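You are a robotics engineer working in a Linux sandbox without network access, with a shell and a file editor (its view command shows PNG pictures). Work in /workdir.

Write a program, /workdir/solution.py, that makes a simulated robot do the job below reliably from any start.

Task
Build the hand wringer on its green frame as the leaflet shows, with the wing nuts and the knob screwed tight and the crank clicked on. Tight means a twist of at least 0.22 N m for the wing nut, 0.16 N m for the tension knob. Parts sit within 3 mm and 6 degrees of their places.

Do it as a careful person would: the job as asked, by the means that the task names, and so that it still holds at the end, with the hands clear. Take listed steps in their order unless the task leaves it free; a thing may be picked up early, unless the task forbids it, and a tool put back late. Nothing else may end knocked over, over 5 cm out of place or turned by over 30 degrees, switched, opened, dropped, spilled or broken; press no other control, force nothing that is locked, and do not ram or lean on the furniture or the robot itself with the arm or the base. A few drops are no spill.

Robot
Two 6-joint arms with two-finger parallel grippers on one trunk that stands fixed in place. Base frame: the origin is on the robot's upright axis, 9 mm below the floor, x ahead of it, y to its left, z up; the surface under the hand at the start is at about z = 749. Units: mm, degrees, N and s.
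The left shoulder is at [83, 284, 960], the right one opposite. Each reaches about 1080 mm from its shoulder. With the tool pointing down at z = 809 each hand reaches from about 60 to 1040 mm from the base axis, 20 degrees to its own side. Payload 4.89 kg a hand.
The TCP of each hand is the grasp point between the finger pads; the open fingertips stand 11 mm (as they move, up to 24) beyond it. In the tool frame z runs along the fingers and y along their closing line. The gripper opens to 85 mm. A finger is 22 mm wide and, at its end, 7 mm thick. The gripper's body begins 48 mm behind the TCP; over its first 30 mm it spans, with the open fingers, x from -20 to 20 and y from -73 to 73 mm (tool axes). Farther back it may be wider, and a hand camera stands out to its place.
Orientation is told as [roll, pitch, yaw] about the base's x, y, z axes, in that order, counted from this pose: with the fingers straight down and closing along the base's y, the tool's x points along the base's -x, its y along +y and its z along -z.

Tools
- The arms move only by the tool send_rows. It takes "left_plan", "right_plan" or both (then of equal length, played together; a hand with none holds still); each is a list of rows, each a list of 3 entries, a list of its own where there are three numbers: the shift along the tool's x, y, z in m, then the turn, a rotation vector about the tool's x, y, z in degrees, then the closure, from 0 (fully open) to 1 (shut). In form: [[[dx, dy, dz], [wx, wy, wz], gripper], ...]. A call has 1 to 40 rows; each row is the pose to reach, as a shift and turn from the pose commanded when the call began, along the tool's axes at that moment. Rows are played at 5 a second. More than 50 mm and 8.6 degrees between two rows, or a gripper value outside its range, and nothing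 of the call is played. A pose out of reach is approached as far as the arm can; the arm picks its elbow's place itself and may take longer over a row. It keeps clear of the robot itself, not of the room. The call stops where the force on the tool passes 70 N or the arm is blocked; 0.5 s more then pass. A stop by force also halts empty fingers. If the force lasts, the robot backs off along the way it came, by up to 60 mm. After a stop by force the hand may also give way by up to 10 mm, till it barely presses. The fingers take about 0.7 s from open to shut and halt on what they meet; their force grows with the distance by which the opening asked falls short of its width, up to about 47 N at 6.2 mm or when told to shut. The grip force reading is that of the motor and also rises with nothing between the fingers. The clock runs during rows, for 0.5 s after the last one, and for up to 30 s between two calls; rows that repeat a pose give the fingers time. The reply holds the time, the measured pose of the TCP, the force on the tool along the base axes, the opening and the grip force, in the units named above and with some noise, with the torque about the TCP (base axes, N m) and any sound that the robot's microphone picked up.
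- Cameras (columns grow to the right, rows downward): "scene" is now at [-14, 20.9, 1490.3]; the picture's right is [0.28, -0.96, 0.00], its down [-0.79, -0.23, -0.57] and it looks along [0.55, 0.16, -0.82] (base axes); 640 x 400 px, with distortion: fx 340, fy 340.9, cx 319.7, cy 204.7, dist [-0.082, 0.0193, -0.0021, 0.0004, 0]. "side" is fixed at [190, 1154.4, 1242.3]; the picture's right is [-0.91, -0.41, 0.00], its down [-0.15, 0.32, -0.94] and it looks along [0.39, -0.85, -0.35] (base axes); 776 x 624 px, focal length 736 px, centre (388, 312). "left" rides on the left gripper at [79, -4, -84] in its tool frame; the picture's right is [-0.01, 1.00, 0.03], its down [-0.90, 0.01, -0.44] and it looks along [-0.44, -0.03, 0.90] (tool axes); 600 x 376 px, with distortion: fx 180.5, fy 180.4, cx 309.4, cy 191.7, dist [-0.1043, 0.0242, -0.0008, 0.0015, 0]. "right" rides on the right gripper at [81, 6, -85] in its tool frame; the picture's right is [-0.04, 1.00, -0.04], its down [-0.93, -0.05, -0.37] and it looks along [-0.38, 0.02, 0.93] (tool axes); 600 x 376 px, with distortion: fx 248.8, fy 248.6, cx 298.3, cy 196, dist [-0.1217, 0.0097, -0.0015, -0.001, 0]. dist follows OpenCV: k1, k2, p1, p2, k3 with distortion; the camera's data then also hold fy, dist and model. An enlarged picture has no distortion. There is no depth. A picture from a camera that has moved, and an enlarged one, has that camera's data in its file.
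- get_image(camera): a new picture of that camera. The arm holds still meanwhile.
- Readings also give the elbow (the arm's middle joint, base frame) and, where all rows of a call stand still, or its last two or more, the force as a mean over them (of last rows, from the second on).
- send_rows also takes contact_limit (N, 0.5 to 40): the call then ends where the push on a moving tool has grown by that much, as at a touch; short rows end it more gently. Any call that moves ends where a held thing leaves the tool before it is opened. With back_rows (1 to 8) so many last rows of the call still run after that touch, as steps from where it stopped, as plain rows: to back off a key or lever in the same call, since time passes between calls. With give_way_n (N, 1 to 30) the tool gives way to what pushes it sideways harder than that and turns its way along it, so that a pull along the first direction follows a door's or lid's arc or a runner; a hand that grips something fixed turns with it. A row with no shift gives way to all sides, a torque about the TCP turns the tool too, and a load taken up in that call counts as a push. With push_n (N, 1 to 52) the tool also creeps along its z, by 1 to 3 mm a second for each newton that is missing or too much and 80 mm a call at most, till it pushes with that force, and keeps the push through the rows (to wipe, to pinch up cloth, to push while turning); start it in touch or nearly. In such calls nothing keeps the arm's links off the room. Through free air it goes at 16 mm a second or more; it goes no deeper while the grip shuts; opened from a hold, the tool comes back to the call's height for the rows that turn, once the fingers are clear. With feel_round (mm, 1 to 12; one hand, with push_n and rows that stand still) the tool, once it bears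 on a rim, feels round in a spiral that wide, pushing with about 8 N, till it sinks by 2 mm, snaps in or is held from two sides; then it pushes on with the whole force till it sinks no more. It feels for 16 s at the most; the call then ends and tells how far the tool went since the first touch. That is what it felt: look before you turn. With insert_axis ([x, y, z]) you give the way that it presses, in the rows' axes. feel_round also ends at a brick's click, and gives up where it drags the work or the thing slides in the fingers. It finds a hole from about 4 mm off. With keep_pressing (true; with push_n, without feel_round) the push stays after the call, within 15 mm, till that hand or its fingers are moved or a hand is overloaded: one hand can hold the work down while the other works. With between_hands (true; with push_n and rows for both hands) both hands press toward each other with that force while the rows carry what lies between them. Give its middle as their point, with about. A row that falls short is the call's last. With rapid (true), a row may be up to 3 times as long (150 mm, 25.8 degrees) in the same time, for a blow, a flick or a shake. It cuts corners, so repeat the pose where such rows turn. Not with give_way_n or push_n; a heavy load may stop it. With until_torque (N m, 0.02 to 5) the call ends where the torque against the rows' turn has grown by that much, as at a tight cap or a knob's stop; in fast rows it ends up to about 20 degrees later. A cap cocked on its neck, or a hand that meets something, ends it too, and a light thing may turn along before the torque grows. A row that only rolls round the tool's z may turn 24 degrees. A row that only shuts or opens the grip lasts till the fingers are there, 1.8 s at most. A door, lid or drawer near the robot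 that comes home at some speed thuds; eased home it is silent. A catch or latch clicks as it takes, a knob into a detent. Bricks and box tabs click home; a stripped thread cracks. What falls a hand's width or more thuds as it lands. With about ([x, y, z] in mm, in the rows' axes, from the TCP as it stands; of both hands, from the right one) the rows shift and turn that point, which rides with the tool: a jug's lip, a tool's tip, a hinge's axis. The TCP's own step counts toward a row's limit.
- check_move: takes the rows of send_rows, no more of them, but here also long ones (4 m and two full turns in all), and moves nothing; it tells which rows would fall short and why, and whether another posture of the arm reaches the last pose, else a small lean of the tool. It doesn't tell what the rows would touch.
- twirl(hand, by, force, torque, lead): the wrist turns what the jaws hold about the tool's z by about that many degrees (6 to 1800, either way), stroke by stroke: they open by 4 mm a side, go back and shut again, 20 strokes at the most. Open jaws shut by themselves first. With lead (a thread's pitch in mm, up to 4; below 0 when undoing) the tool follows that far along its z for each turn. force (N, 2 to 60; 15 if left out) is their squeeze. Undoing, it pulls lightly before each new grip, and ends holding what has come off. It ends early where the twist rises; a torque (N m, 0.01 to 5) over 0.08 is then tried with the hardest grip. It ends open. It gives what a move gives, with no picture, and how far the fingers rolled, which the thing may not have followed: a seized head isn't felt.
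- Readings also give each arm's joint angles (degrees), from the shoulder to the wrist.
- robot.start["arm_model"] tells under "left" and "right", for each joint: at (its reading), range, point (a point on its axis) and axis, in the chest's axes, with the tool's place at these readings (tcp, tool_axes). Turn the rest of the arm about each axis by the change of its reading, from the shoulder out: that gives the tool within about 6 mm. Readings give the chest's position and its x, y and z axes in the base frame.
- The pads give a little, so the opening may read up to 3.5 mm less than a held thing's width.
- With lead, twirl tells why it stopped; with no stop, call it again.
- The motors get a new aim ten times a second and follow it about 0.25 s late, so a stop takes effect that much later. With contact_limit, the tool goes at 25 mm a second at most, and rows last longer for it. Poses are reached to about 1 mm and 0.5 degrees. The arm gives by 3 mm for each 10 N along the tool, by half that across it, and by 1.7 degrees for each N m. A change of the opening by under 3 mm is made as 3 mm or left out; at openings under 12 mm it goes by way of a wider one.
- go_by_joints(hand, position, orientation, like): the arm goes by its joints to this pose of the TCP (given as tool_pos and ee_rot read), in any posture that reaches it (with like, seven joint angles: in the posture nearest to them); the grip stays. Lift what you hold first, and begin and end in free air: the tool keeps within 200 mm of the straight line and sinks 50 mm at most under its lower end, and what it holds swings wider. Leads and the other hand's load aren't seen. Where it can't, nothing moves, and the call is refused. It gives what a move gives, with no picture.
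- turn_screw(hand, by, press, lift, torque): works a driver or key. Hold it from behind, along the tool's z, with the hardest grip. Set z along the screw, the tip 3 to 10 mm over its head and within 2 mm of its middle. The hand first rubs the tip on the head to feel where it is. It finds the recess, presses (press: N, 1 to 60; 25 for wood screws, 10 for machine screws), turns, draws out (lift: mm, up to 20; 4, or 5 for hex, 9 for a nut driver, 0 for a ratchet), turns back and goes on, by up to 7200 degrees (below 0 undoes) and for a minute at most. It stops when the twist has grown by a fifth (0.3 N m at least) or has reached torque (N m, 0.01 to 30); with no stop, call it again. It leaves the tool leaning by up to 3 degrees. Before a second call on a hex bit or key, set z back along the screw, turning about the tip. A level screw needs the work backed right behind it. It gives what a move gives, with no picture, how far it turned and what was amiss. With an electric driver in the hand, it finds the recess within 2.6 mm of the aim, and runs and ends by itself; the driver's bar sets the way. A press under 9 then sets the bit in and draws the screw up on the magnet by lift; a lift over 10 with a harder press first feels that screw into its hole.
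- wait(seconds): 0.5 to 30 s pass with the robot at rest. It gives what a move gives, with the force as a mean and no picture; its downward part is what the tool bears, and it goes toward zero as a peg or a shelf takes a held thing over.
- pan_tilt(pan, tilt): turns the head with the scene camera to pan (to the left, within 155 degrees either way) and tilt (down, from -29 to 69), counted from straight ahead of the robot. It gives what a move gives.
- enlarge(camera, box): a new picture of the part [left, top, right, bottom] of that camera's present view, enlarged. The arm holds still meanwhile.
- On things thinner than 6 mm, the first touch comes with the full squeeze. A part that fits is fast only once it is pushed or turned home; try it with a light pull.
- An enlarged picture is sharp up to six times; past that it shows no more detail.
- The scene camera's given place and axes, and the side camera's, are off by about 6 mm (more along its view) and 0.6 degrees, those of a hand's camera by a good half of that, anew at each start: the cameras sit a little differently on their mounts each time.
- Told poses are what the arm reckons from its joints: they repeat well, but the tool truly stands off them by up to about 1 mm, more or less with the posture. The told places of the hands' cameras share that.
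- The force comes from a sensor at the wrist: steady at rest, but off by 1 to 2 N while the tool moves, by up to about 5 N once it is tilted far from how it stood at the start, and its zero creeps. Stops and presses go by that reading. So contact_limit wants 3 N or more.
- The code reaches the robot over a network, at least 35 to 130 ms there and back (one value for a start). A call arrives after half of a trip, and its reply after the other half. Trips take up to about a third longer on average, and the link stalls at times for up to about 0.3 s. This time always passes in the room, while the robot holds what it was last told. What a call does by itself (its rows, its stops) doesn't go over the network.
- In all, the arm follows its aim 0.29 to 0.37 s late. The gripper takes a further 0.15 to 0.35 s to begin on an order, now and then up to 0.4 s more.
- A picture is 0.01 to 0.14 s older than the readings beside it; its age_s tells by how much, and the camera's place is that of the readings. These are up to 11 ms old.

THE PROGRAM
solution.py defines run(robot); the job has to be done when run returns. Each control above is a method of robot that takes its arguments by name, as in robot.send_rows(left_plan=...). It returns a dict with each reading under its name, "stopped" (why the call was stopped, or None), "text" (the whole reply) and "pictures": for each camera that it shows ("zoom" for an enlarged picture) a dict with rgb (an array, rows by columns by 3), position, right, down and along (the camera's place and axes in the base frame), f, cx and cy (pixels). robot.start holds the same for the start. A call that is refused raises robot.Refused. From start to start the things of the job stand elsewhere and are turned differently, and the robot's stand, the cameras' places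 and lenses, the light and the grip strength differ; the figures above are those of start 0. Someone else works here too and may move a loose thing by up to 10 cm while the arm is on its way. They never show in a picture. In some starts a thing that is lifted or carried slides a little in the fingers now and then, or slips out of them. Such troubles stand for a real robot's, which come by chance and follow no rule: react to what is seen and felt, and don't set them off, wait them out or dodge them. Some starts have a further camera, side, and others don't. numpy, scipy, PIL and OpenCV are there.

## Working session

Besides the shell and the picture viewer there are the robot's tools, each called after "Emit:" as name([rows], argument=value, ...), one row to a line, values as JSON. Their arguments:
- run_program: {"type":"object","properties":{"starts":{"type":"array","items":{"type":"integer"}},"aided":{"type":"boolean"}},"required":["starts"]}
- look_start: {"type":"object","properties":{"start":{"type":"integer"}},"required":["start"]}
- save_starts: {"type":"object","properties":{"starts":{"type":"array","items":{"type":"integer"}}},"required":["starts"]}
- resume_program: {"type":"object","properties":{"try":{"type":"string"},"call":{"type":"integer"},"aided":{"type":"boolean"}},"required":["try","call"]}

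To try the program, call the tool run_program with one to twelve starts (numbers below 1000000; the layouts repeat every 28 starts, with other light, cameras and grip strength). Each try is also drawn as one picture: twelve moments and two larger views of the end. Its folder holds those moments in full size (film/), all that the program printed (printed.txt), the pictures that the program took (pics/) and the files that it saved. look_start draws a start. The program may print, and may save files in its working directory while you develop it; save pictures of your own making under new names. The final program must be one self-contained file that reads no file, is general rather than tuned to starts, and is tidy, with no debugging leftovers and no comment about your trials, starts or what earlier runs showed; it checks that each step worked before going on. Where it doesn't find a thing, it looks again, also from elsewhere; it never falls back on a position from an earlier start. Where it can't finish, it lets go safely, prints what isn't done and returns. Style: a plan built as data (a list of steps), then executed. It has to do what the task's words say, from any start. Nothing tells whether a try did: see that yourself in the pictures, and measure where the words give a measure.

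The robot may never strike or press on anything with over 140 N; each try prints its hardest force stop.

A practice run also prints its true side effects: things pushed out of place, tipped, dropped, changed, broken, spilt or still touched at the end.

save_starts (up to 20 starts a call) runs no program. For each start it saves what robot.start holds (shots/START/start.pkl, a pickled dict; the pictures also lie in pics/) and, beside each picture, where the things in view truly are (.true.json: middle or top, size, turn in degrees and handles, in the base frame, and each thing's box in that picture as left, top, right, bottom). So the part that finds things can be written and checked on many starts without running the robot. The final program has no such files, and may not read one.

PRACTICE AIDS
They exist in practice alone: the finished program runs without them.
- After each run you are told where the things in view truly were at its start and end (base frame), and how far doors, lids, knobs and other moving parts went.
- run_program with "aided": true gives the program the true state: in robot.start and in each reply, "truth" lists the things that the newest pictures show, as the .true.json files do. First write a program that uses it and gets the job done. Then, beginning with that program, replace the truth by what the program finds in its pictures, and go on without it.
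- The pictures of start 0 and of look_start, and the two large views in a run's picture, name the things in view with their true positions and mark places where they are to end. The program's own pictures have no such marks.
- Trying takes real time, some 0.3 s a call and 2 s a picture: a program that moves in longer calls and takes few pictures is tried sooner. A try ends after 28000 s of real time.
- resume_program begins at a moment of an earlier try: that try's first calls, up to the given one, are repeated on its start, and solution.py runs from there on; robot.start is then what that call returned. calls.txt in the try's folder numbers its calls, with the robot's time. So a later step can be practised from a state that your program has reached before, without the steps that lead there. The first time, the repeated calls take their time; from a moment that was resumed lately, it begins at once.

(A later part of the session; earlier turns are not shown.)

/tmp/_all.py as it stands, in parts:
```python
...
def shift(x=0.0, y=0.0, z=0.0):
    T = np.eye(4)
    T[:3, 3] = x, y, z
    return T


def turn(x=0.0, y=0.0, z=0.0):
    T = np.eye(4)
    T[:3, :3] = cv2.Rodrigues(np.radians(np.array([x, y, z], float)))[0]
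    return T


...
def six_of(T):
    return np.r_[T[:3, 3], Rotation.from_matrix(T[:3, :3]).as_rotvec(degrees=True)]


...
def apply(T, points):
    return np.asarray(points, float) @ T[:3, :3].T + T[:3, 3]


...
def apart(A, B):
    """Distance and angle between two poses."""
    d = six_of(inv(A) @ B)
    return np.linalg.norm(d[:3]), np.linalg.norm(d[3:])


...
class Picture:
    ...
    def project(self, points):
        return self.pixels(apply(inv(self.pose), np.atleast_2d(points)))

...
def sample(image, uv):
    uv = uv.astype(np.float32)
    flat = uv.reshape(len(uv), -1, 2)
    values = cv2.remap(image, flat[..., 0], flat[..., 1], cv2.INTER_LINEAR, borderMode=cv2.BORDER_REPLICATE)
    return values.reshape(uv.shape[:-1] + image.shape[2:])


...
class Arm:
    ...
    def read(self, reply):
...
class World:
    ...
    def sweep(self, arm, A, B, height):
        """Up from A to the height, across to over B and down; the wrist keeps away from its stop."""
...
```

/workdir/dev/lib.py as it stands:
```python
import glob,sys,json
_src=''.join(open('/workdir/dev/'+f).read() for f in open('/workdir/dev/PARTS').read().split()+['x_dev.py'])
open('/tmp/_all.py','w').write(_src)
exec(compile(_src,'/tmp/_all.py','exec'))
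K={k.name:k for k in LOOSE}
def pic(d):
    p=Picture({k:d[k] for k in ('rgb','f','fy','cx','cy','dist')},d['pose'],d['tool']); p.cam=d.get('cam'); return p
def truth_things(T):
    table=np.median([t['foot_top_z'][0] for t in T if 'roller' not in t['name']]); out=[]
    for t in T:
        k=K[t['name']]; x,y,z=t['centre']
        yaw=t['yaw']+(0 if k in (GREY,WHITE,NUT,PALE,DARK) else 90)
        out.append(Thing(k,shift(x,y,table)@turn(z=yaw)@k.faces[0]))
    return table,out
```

```bash
cd /workdir/dev; cat t_col.py; cat > t_show.py <<'E'
exec(open('lib.py').read())
n=int(sys.argv[1])
d=pickle.load(open(f'/workdir/runs/017_start{n}/sweep.pkl','rb'))
ims=[]
for q in d['pics'][:6]:
    print(q['cam'],q['rgb'].shape,q['f'],q['pose'][:3,3],q['pose'][:3,2])
    ims.append(q['rgb'][::-1,::-1])
rows=[np.hstack(ims[i:i+2]) for i in (0,2,4)]
Image.fromarray(np.vstack(rows)).save('/tmp/a.png')
E
python3 t_show.py 101
```

```text
exec(open('lib.py').read())
S={}
def sil(p,shape,T,n=None):
    m=np.zeros((p.height,p.width),np.uint8)
    for s in shape.solids[:n]: cv2.fillConvexPoly(m,cv2.convexHull((p.project(apply(T,s))*16).astype(np.int32)),1,8,4)
    return m
for run in sorted(glob.glob('../runs/017_*')):
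    d=pickle.load(open(run+'/sweep.pkl','rb')); table,things=truth_things(d['truth'])
    C=np.array([t.centre for t in things]); hull=ConvexHull(C[:,:2]).equations
    g=np.array([(x,y,table) for x in range(200,950,15) for y in range(-550,800,15)],float); g=g[(g[:,:2]@hull[:,:2].T+hull[:,2]).max(1)<0]
    for dd in d['pics'][:6]:
        p=pic(dd); uv=p.project(g); uv=uv[p.inside(uv)]
        if len(uv)<100: continue
        L=np.log(cv2.GaussianBlur(p.rgb,(0,0),.7).astype(np.float32)+8); T=np.median(L[uv[:,1].astype(int),uv[:,0].astype(int)],0); L=L-T
        F=np.dstack([L.mean(2),L[...,0]-L[...,1],L[...,1]-L[...,2]])
        S.setdefault('table',[]).append(F[uv[:,1].astype(int),uv[:,0].astype(int)])
        S.setdefault('tableabs',[]).append(np.array([[T.mean(),T[0]-T[1],T[1]-T[2]]]))
        for t in things:
            if not p.inside(p.project(t.corners),3).all(): continue
            best=max((refine([p],t.kind.shape,shift(*t.centre)@turn(z=a)@shift(*-t.centre)@t.pose,(5,5,.5,.05,.05,3),(6,4,3,2)) for a in ((0,180,90) if t.kind in(NUT,GUARD,GREY,PALE,DARK) else (0,))),key=lambda r:r[1])
            if best[1]<.6: continue
            m=cv2.erode(sil(p,t.kind.shape,best[0],1 if t.kind in(GREY,WHITE) else None),np.ones((3,3)))>0
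            v=F[m]; S.setdefault(t.kind.name,[]).append(v[np.random.randint(len(v),size=200)])
pickle.dump(S,open('/tmp/col.pkl','wb'))
for k,v in S.items():
    med=np.array([np.median(x,0) for x in v]); a=np.vstack(v)
    print(f'{k:20s}',len(v),'px5/50/95',*[np.percentile(a[:,i],[5,50,95]) for i in range(3)],'| med min/max',*[np.array([med[:,i].min(),med[:,i].max()]) for i in range(3)])
left (377, 600, 3) 346.3 [ 625.8  166.4 1208.8] [ 0.41 -0.2  -0.89]
left (377, 600, 3) 346.4 [ 618.1  534.2 1208.6] [ 0.44  0.09 -0.89]
left (377, 600, 3) 346.3 [ 275.2  511.2 1208.5] [ 0.42  0.16 -0.89]
right (377, 600, 3) 346.2 [ 324.9    9.1 1209.2] [ 0.28  0.34 -0.9 ]
right (377, 600, 3) 346.2 [ 270.  -363.2 1209.4] [ 0.44  0.06 -0.9 ]
right (377, 600, 3) 346.2 [ 616.8 -346.3 1209.4] [ 0.44 -0.01 -0.9 ]
```

View /tmp/a.png

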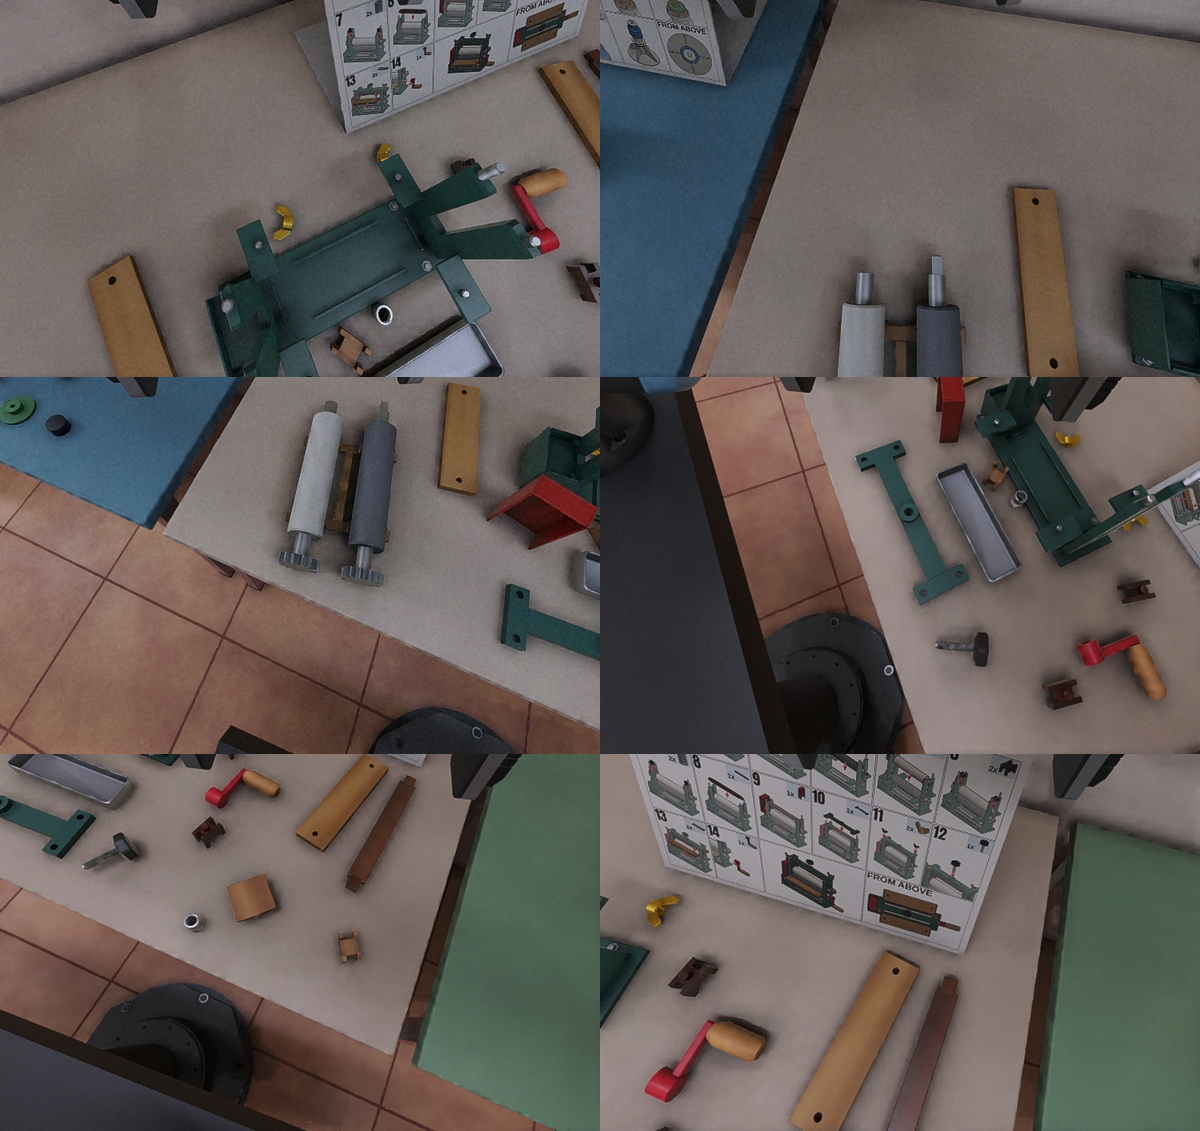

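```bash
cd /workdir/dev; cat meas.py | head -80; cat tri.py | head -40; python3 - <<'E'
exec(open('lib.py').read())
d=pickle.load(open('/workdir/runs/017_start101/sweep.pkl','rb'))
a=d['pics'][6]['rgb']; b=d['pics'][7]['rgb']; print(a.shape,b.shape)
Image.fromarray(np.vstack([cv2.resize(a,None,fx=2,fy=2,interpolation=cv2.INTER_CUBIC)[:,:1280],cv2.resize(b,(1280,800),interpolation=cv2.INTER_CUBIC)])).save('/tmp/a.png')
E
```

```text
import pickle, numpy as np, cv2, sys
sys.path.insert(0,'/workdir/dev')
from p1_geom import *
from PIL import Image
R0=np.diag([-1.,1,-1])
S={}
for r in ('005_start0','006_start0'):
    for s in pickle.load(open(f'/workdir/runs/{r}/shots.pkl','rb')):
        p=Picture(s['cam']); p.hand=s['hand']; p.name=s['name']; p.told=p.pose.copy(); S[s['name']]=p
def draw(p, items, scale=1, rot=True):
    im=cv2.resize(p.rgb,None,fx=scale,fy=scale,interpolation=cv2.INTER_CUBIC).copy()
    for shape,T in items:
        idx,uv,n,o=shown_edges(p,shape,inv(p.pose)@T,most=6000)
        for q,oo in zip(uv,o):
            q=(q+0.5)*scale-0.5
            cv2.circle(im,(int(q[0]*16),int(q[1]*16)),12,(255,0,255) if oo else (0,255,255),-1,cv2.LINE_AA,4)
    return im[::-1,::-1] if rot else im
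def sheet(ims,out,cols=2):
    h=max(i.shape[0] for i in ims); w=max(i.shape[1] for i in ims)
    W=np.zeros((h*((len(ims)+cols-1)//cols),w*cols,3),np.uint8)
    for k,i in enumerate(ims): W[k//cols*h:k//cols*h+i.shape[0],k%cols*w:k%cols*w+i.shape[1]]=i
    Image.fromarray(W).save(out)
def fitdims(build, D, free, views, T, pose_sp=(5,5,0.01,0.01,0.01,5), mount=None, pervw=0.3, reaches=(3,2,1.5,1,0.7,0.5), step=1.5, dsp=2.0, verbose=True):
    """joint fit: dims, pose, optional mounts per hand, small per-view shift"""
    D=dict(D); D0=dict(D); hands=['left','right']
    key=lambda p:(p.hand,)+tuple(p.told[:3,3].round(0))
    keys=sorted(set(key(p) for p in views))
    nf=len(free); n=nf+6+12+6*len(keys)
    sp=np.r_[[dsp]*nf,pose_sp,([4,4,4,.5,.5,.5]*2 if mount is not None else [1e-4]*12),[pervw,pervw,pervw,pervw/10,pervw/10,pervw/10]*len(keys)]
    x=np.zeros(n)
    base={id(p):(p.told if mount is not None else p.pose) for p in views}
    if mount is not None: x[nf+6:nf+18]=np.r_[mount['left'],mount['right']]
    def dims(x): return {**D0,**{k:D0[k]+x[i] for i,k in enumerate(free)}}
    def corners(x):
        so,ri=build(dims(x)); return np.vstack(list(so)+[r for r,_ in ri])
    def cam(x,p):
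        h=hands.index(p.hand); k=keys.index(key(p))
        return base[id(p)]@motion(x[nf+6+6*h:nf+12+6*h])@motion(x[nf+18+6*k:nf+24+6*k])
    for reach in reaches:
        sh=Shape(*build(dims(x)),step=step); M=[]
        for p in views:
            Tc=inv(cam(x,p))@T@motion(x[nf:nf+6])
            idx,uv,nr,o=shown_edges(p,sh,Tc,most=3000)
            if len(idx)<5: continue
            w=max(2,reach*p.f[0]/np.median(apply(Tc,sh.points[idx])[:,2]))
            off,st=edge_offsets(p,uv,nr,w)
            M.append((p,idx,nr,(uv*nr).sum(1)[:,None]+off,np.clip((st-1)/8,0,1),w))
        for nar in (.7,.5,.35):
            C0=corners(x); dC=[(corners(x+0.01*np.eye(n)[i])-C0) for i in range(nf)]
            A=np.diag(1/sp**2); b=-x/sp**2; rs=[]
            for p,idx,nr,found,tr,w in M:
                e=sh.ends[idx]; t=sh.part[idx][:,None]
                P=lambda C:C[e[:,0]]*(1-t)+C[e[:,1]]*t
                ac=lambda y,C:(p.pixels(apply(inv(cam(y,p))@T@motion(y[nf:nf+6]),P(C)))*nr).sum(1)
                now=ac(x,C0); J=np.zeros((len(idx),n)); h=hands.index(p.hand); k=keys.index(key(p))
                for i in range(nf): J[:,i]=(ac(x,C0+dC[i])-now)/0.01
                for i in [*range(nf,nf+6),*range(nf+6+6*h,nf+12+6*h),*range(nf+18+6*k,nf+24+6*k)]:
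                    y=x.copy(); y[i]+=0.01; J[:,i]=(ac(y,C0)-now)/0.01
                miss=found-now[:,None]; v=tr*np.exp(-.5*(miss/max(w*nar,.7))**2); pk=v.argmax(1); ar=np.arange(len(pk)); miss=miss[ar,pk]; v=v[ar,pk]*sh.weight[idx]*.5
                A+=J.T@(J*v[:,None]); b+=J.T@(miss*v); rs.append((miss,v))
            x=x+np.linalg.solve(A,b)
    er=np.sqrt(np.diag(np.linalg.inv(A)))
    m=np.concatenate([r[0] for r in rs]); v=np.concatenate([r[1] for r in rs])
    if verbose:
        print(' '.join(f'{k}={dims(x)[k]:.2f}'+(f'(±{er[i]:.1f})' if er[i]>.15 else '') for i,k in enumerate(free)))
        print('rms px',np.sqrt((m*m*v).sum()/v.sum()).round(2),'pose',six_of(T@motion(x[nf:nf+6])).round(2))
    if mount is not None:
        mount['left']=x[nf+6:nf+12]; mount['right']=x[nf+12:nf+18]
        if verbose: print('mount',x[nf+6:nf+18].round(2)); print('perview',np.abs(x[nf+18:].reshape(-1,6)).max(0).round(2))
    cams={p.name:cam(x,p) for p in views}
    return dims(x), T@motion(x[nf:nf+6]), cams
def show(build,D,T,cams,names,out='/workdir/pics/m.png',cols=2,scale=1.4,step=1.0):
    sh=Shape(*build(D),step=step); ims=[]
    for nme in names:
        p=S[nme]; old=p.pose; p.pose=cams.get(nme,old); ims.append(draw(p,[(sh,T)],scale)); p.pose=old
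    sheet(ims,out,cols)
import pickle, numpy as np
S={}
for r in ('005_start0','006_start0'):
    for s in pickle.load(open(f'/workdir/runs/{r}/shots.pkl','rb')): S[s['name']]=s
def ray(name,u,v):
    c=S[name]['cam']; H,W=c['rgb'].shape[:2]; u=W-1-u; v=H-1-v
    d=c['along']+c['right']*(u-c['cx'])/c['f']+c['down']*(v-c['cy'])/c['f']
    return c['position'], d/np.linalg.norm(d)
def tri(*obs):
    A=np.zeros((3,3)); b=np.zeros(3); rs=[ray(*o) for o in obs]
    for o,d in rs:
        M=np.eye(3)-np.outer(d,d); A+=M; b+=M@o
    p=np.linalg.solve(A,b)
    return p.round(1), [round(float(np.linalg.norm(np.cross(p-o,d))),1) for o,d in rs]
def onz(name,u,v,z):
    o,d=ray(name,u,v); return (o+d*(z-o[2])/d[2]).round(1)
(400, 640, 3) (397, 640, 3)
```

View /tmp/a.png

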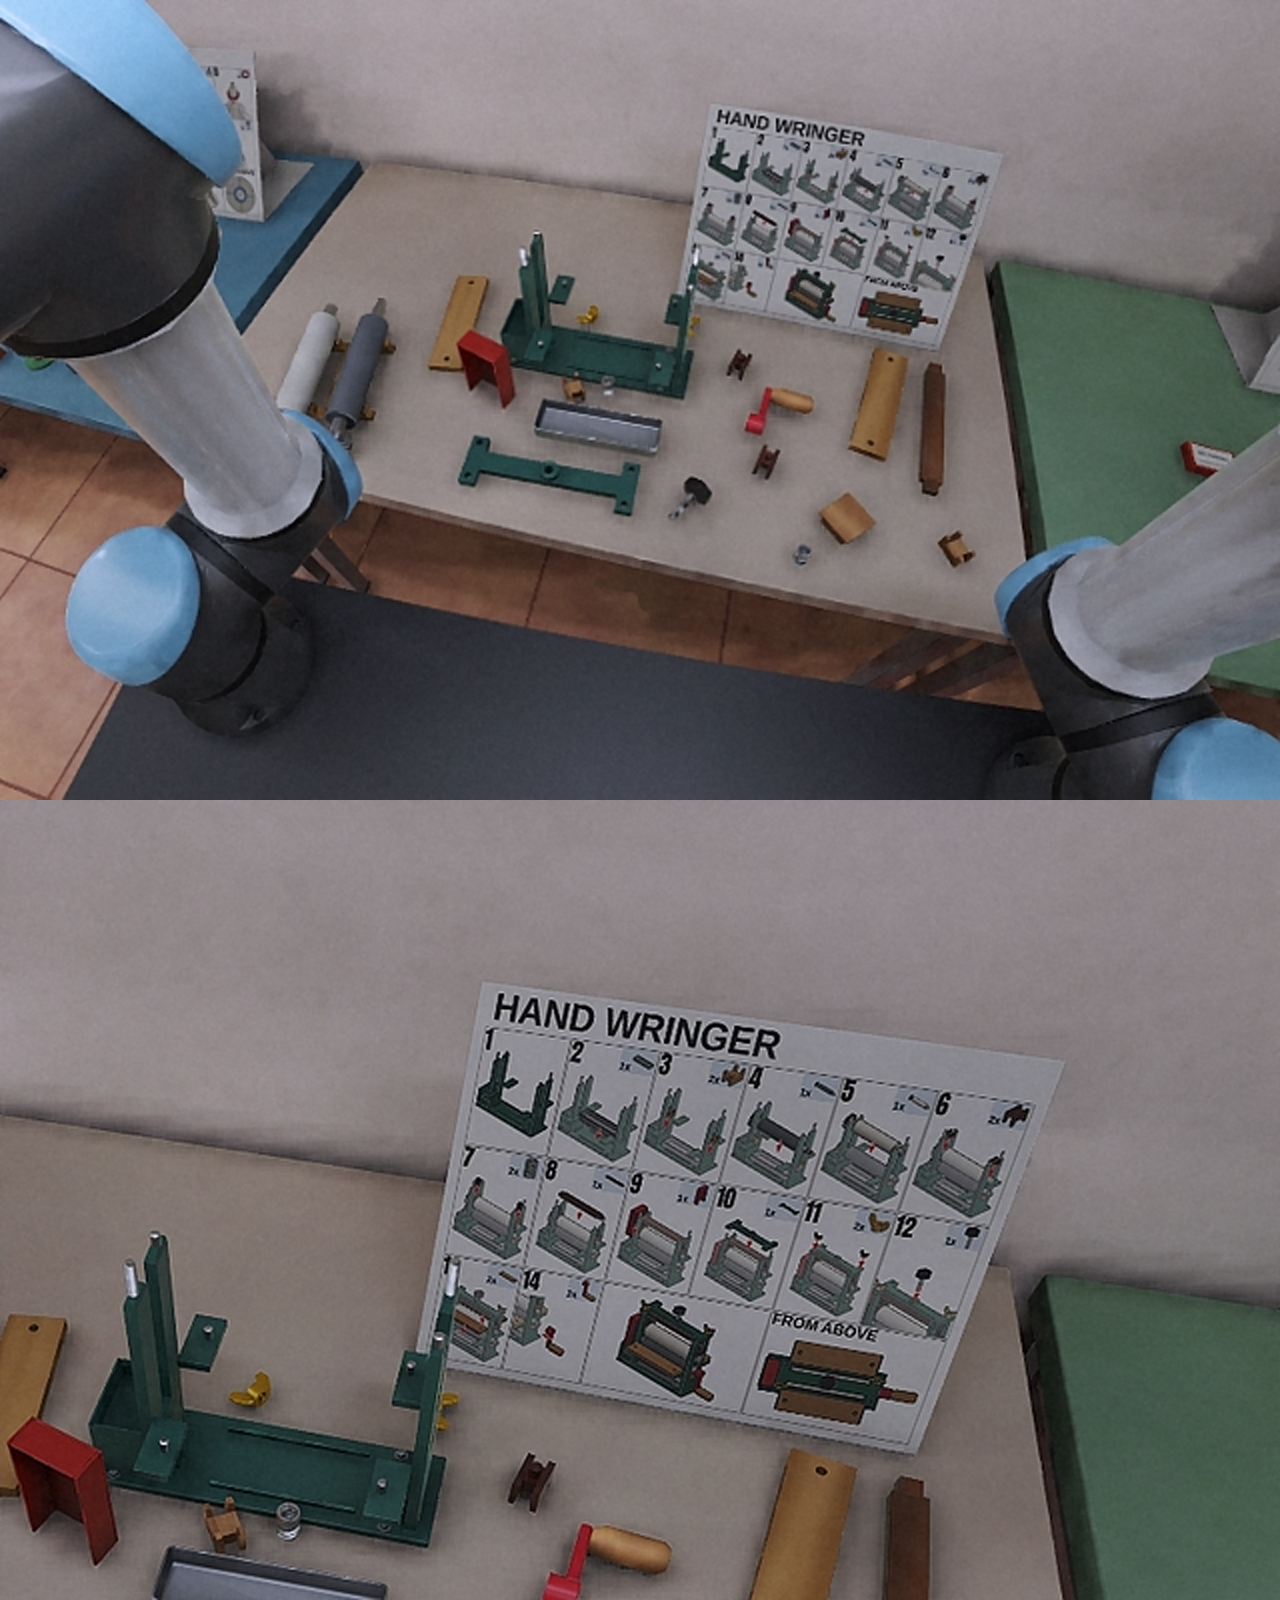

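```bash
cd /workdir/dev; cat > t_leaf.py <<'E'
exec(open('lib.py').read())
from scipy.optimize import least_squares
d=pickle.load(open('/workdir/runs/017_start101/sweep.pkl','rb'))
table,things=truth_things(d['truth']); print(table)
P=[pic(q) for q in d['pics']]
z=P[7]; sc=np.array([640/1280,397/800])
obs=[(z,(np.array((482,183))+.5)*sc-.5,(1,1)),(z,(np.array((1064,261))+.5)*sc-.5,(-1,1)),(z,(np.array((918,654))+.5)*sc-.5,(-1,0)),
 (P[0],np.array((599-347,376-133)),(1,0)),(P[5],np.array((599-(965-600),376-(953-754))),(-1,0)),(P[5],np.array((599-(665-600),376-(866-754))),(1,0))]
def pt(x,s,t): return apply(shift(x[0],x[1],table)@turn(z=x[2]),[x[5]*t,s*x[3]/2,x[4]*t])
r=least_squares(lambda x:np.concatenate([p.project(pt(x,*st))[0]-uv for p,uv,st in obs]),[800,-150,0,380,260,80])
print(r.x,r.fun)
x=r.x
# rectify the face
W,H=x[3],math.hypot(x[4],x[5])
g=np.array([[pt(x,1-2*u/W,1-v/H) for u in np.arange(-10,W+10,.5)] for v in np.arange(-10,H+10,.5)])
im=sample(z.rgb,z.project(g.reshape(-1,3)).reshape(g.shape[:2]+(2,)))
print(W,H)
Image.fromarray(im).save('/tmp/a.png')
for t in things:
    if 'roller' in t.kind.name: print(t.kind.name,six_of(t.pose))
E
python3 t_leaf.py; python3 - <<'E'
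import pickle,numpy as np,cv2
from PIL import Image
S={s['name']:s for s in pickle.load(open('/workdir/runs/006_start0/shots.pkl','rb'))}
print([k for k in S if 'roll' in k or 'gear' in k or 'sq' in k])
ims=[S[k]['cam']['rgb'][::-1,::-1][:375] for k in S if 'roll' in k][:4]
while len(ims)<4: ims.append(ims[0]*0)
Image.fromarray(np.vstack([np.hstack(ims[:2]),np.hstack(ims[2:])])).save('/tmp/b.png')
E
```

```text
736.0
[ 717.14 -175.99   -3.93  422.85  257.97  150.36] [-1.4  -1.17 -0.38  0.73 -1.99 -0.96  1.76 -3.19 -1.8  -1.35 -4.17 -0.49]
422.8507826420913 298.59564890976566
grey roller [485.77 474.6  766.7    0.     0.    97.  ]
white roller [474.96 554.73 766.7    0.     0.    97.  ]
['gear_0_88', 'gear_10_40', 'gear_-50_50', 'gear_60_50', 'sq_0_88', 'sq_-50_50', 'sq_60_50', 'sq_120_55', 'rollers_0_88', 'rollers_-60_55', 'rollers_60_55']
```

View /tmp/a.png

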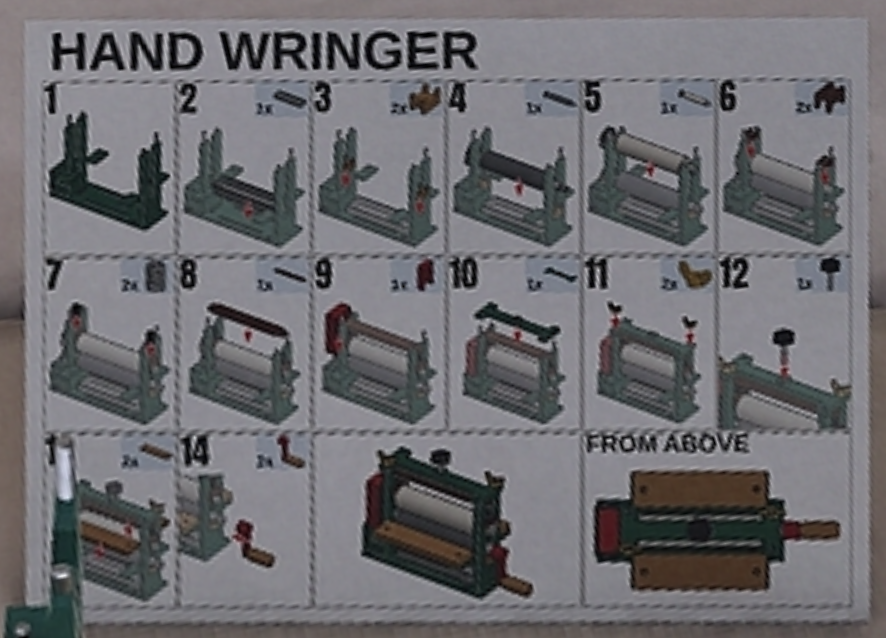

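View /tmp/b.png

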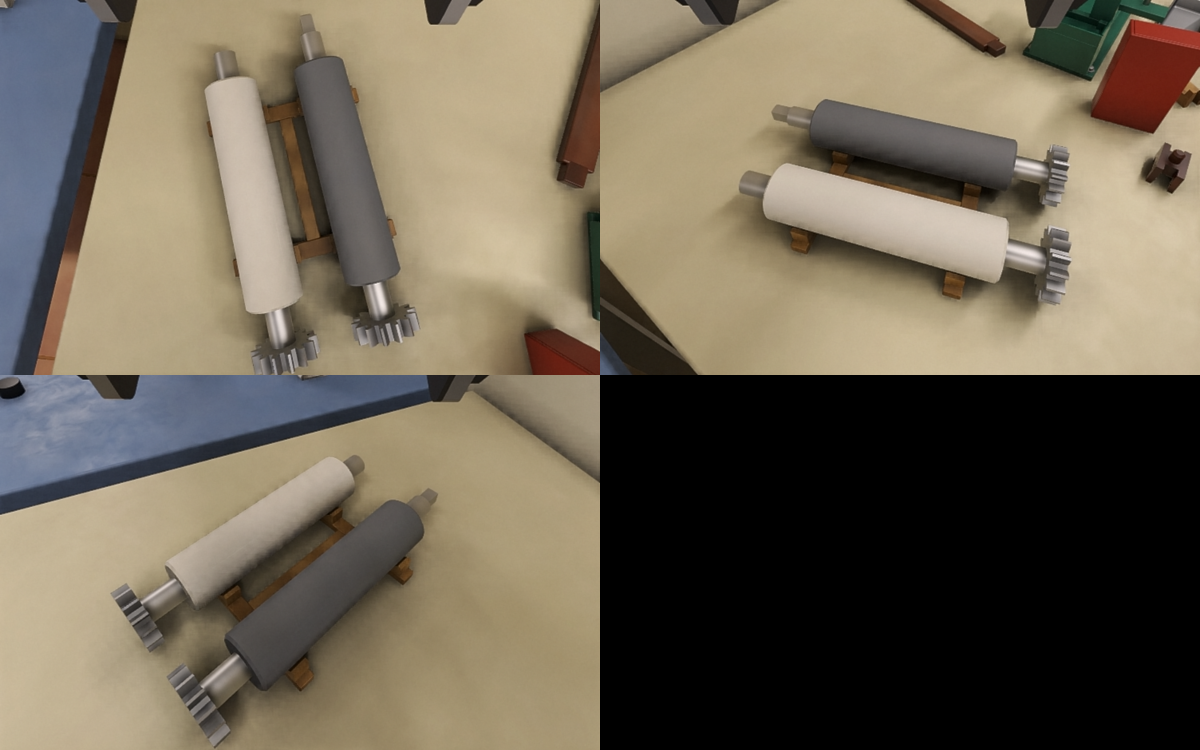

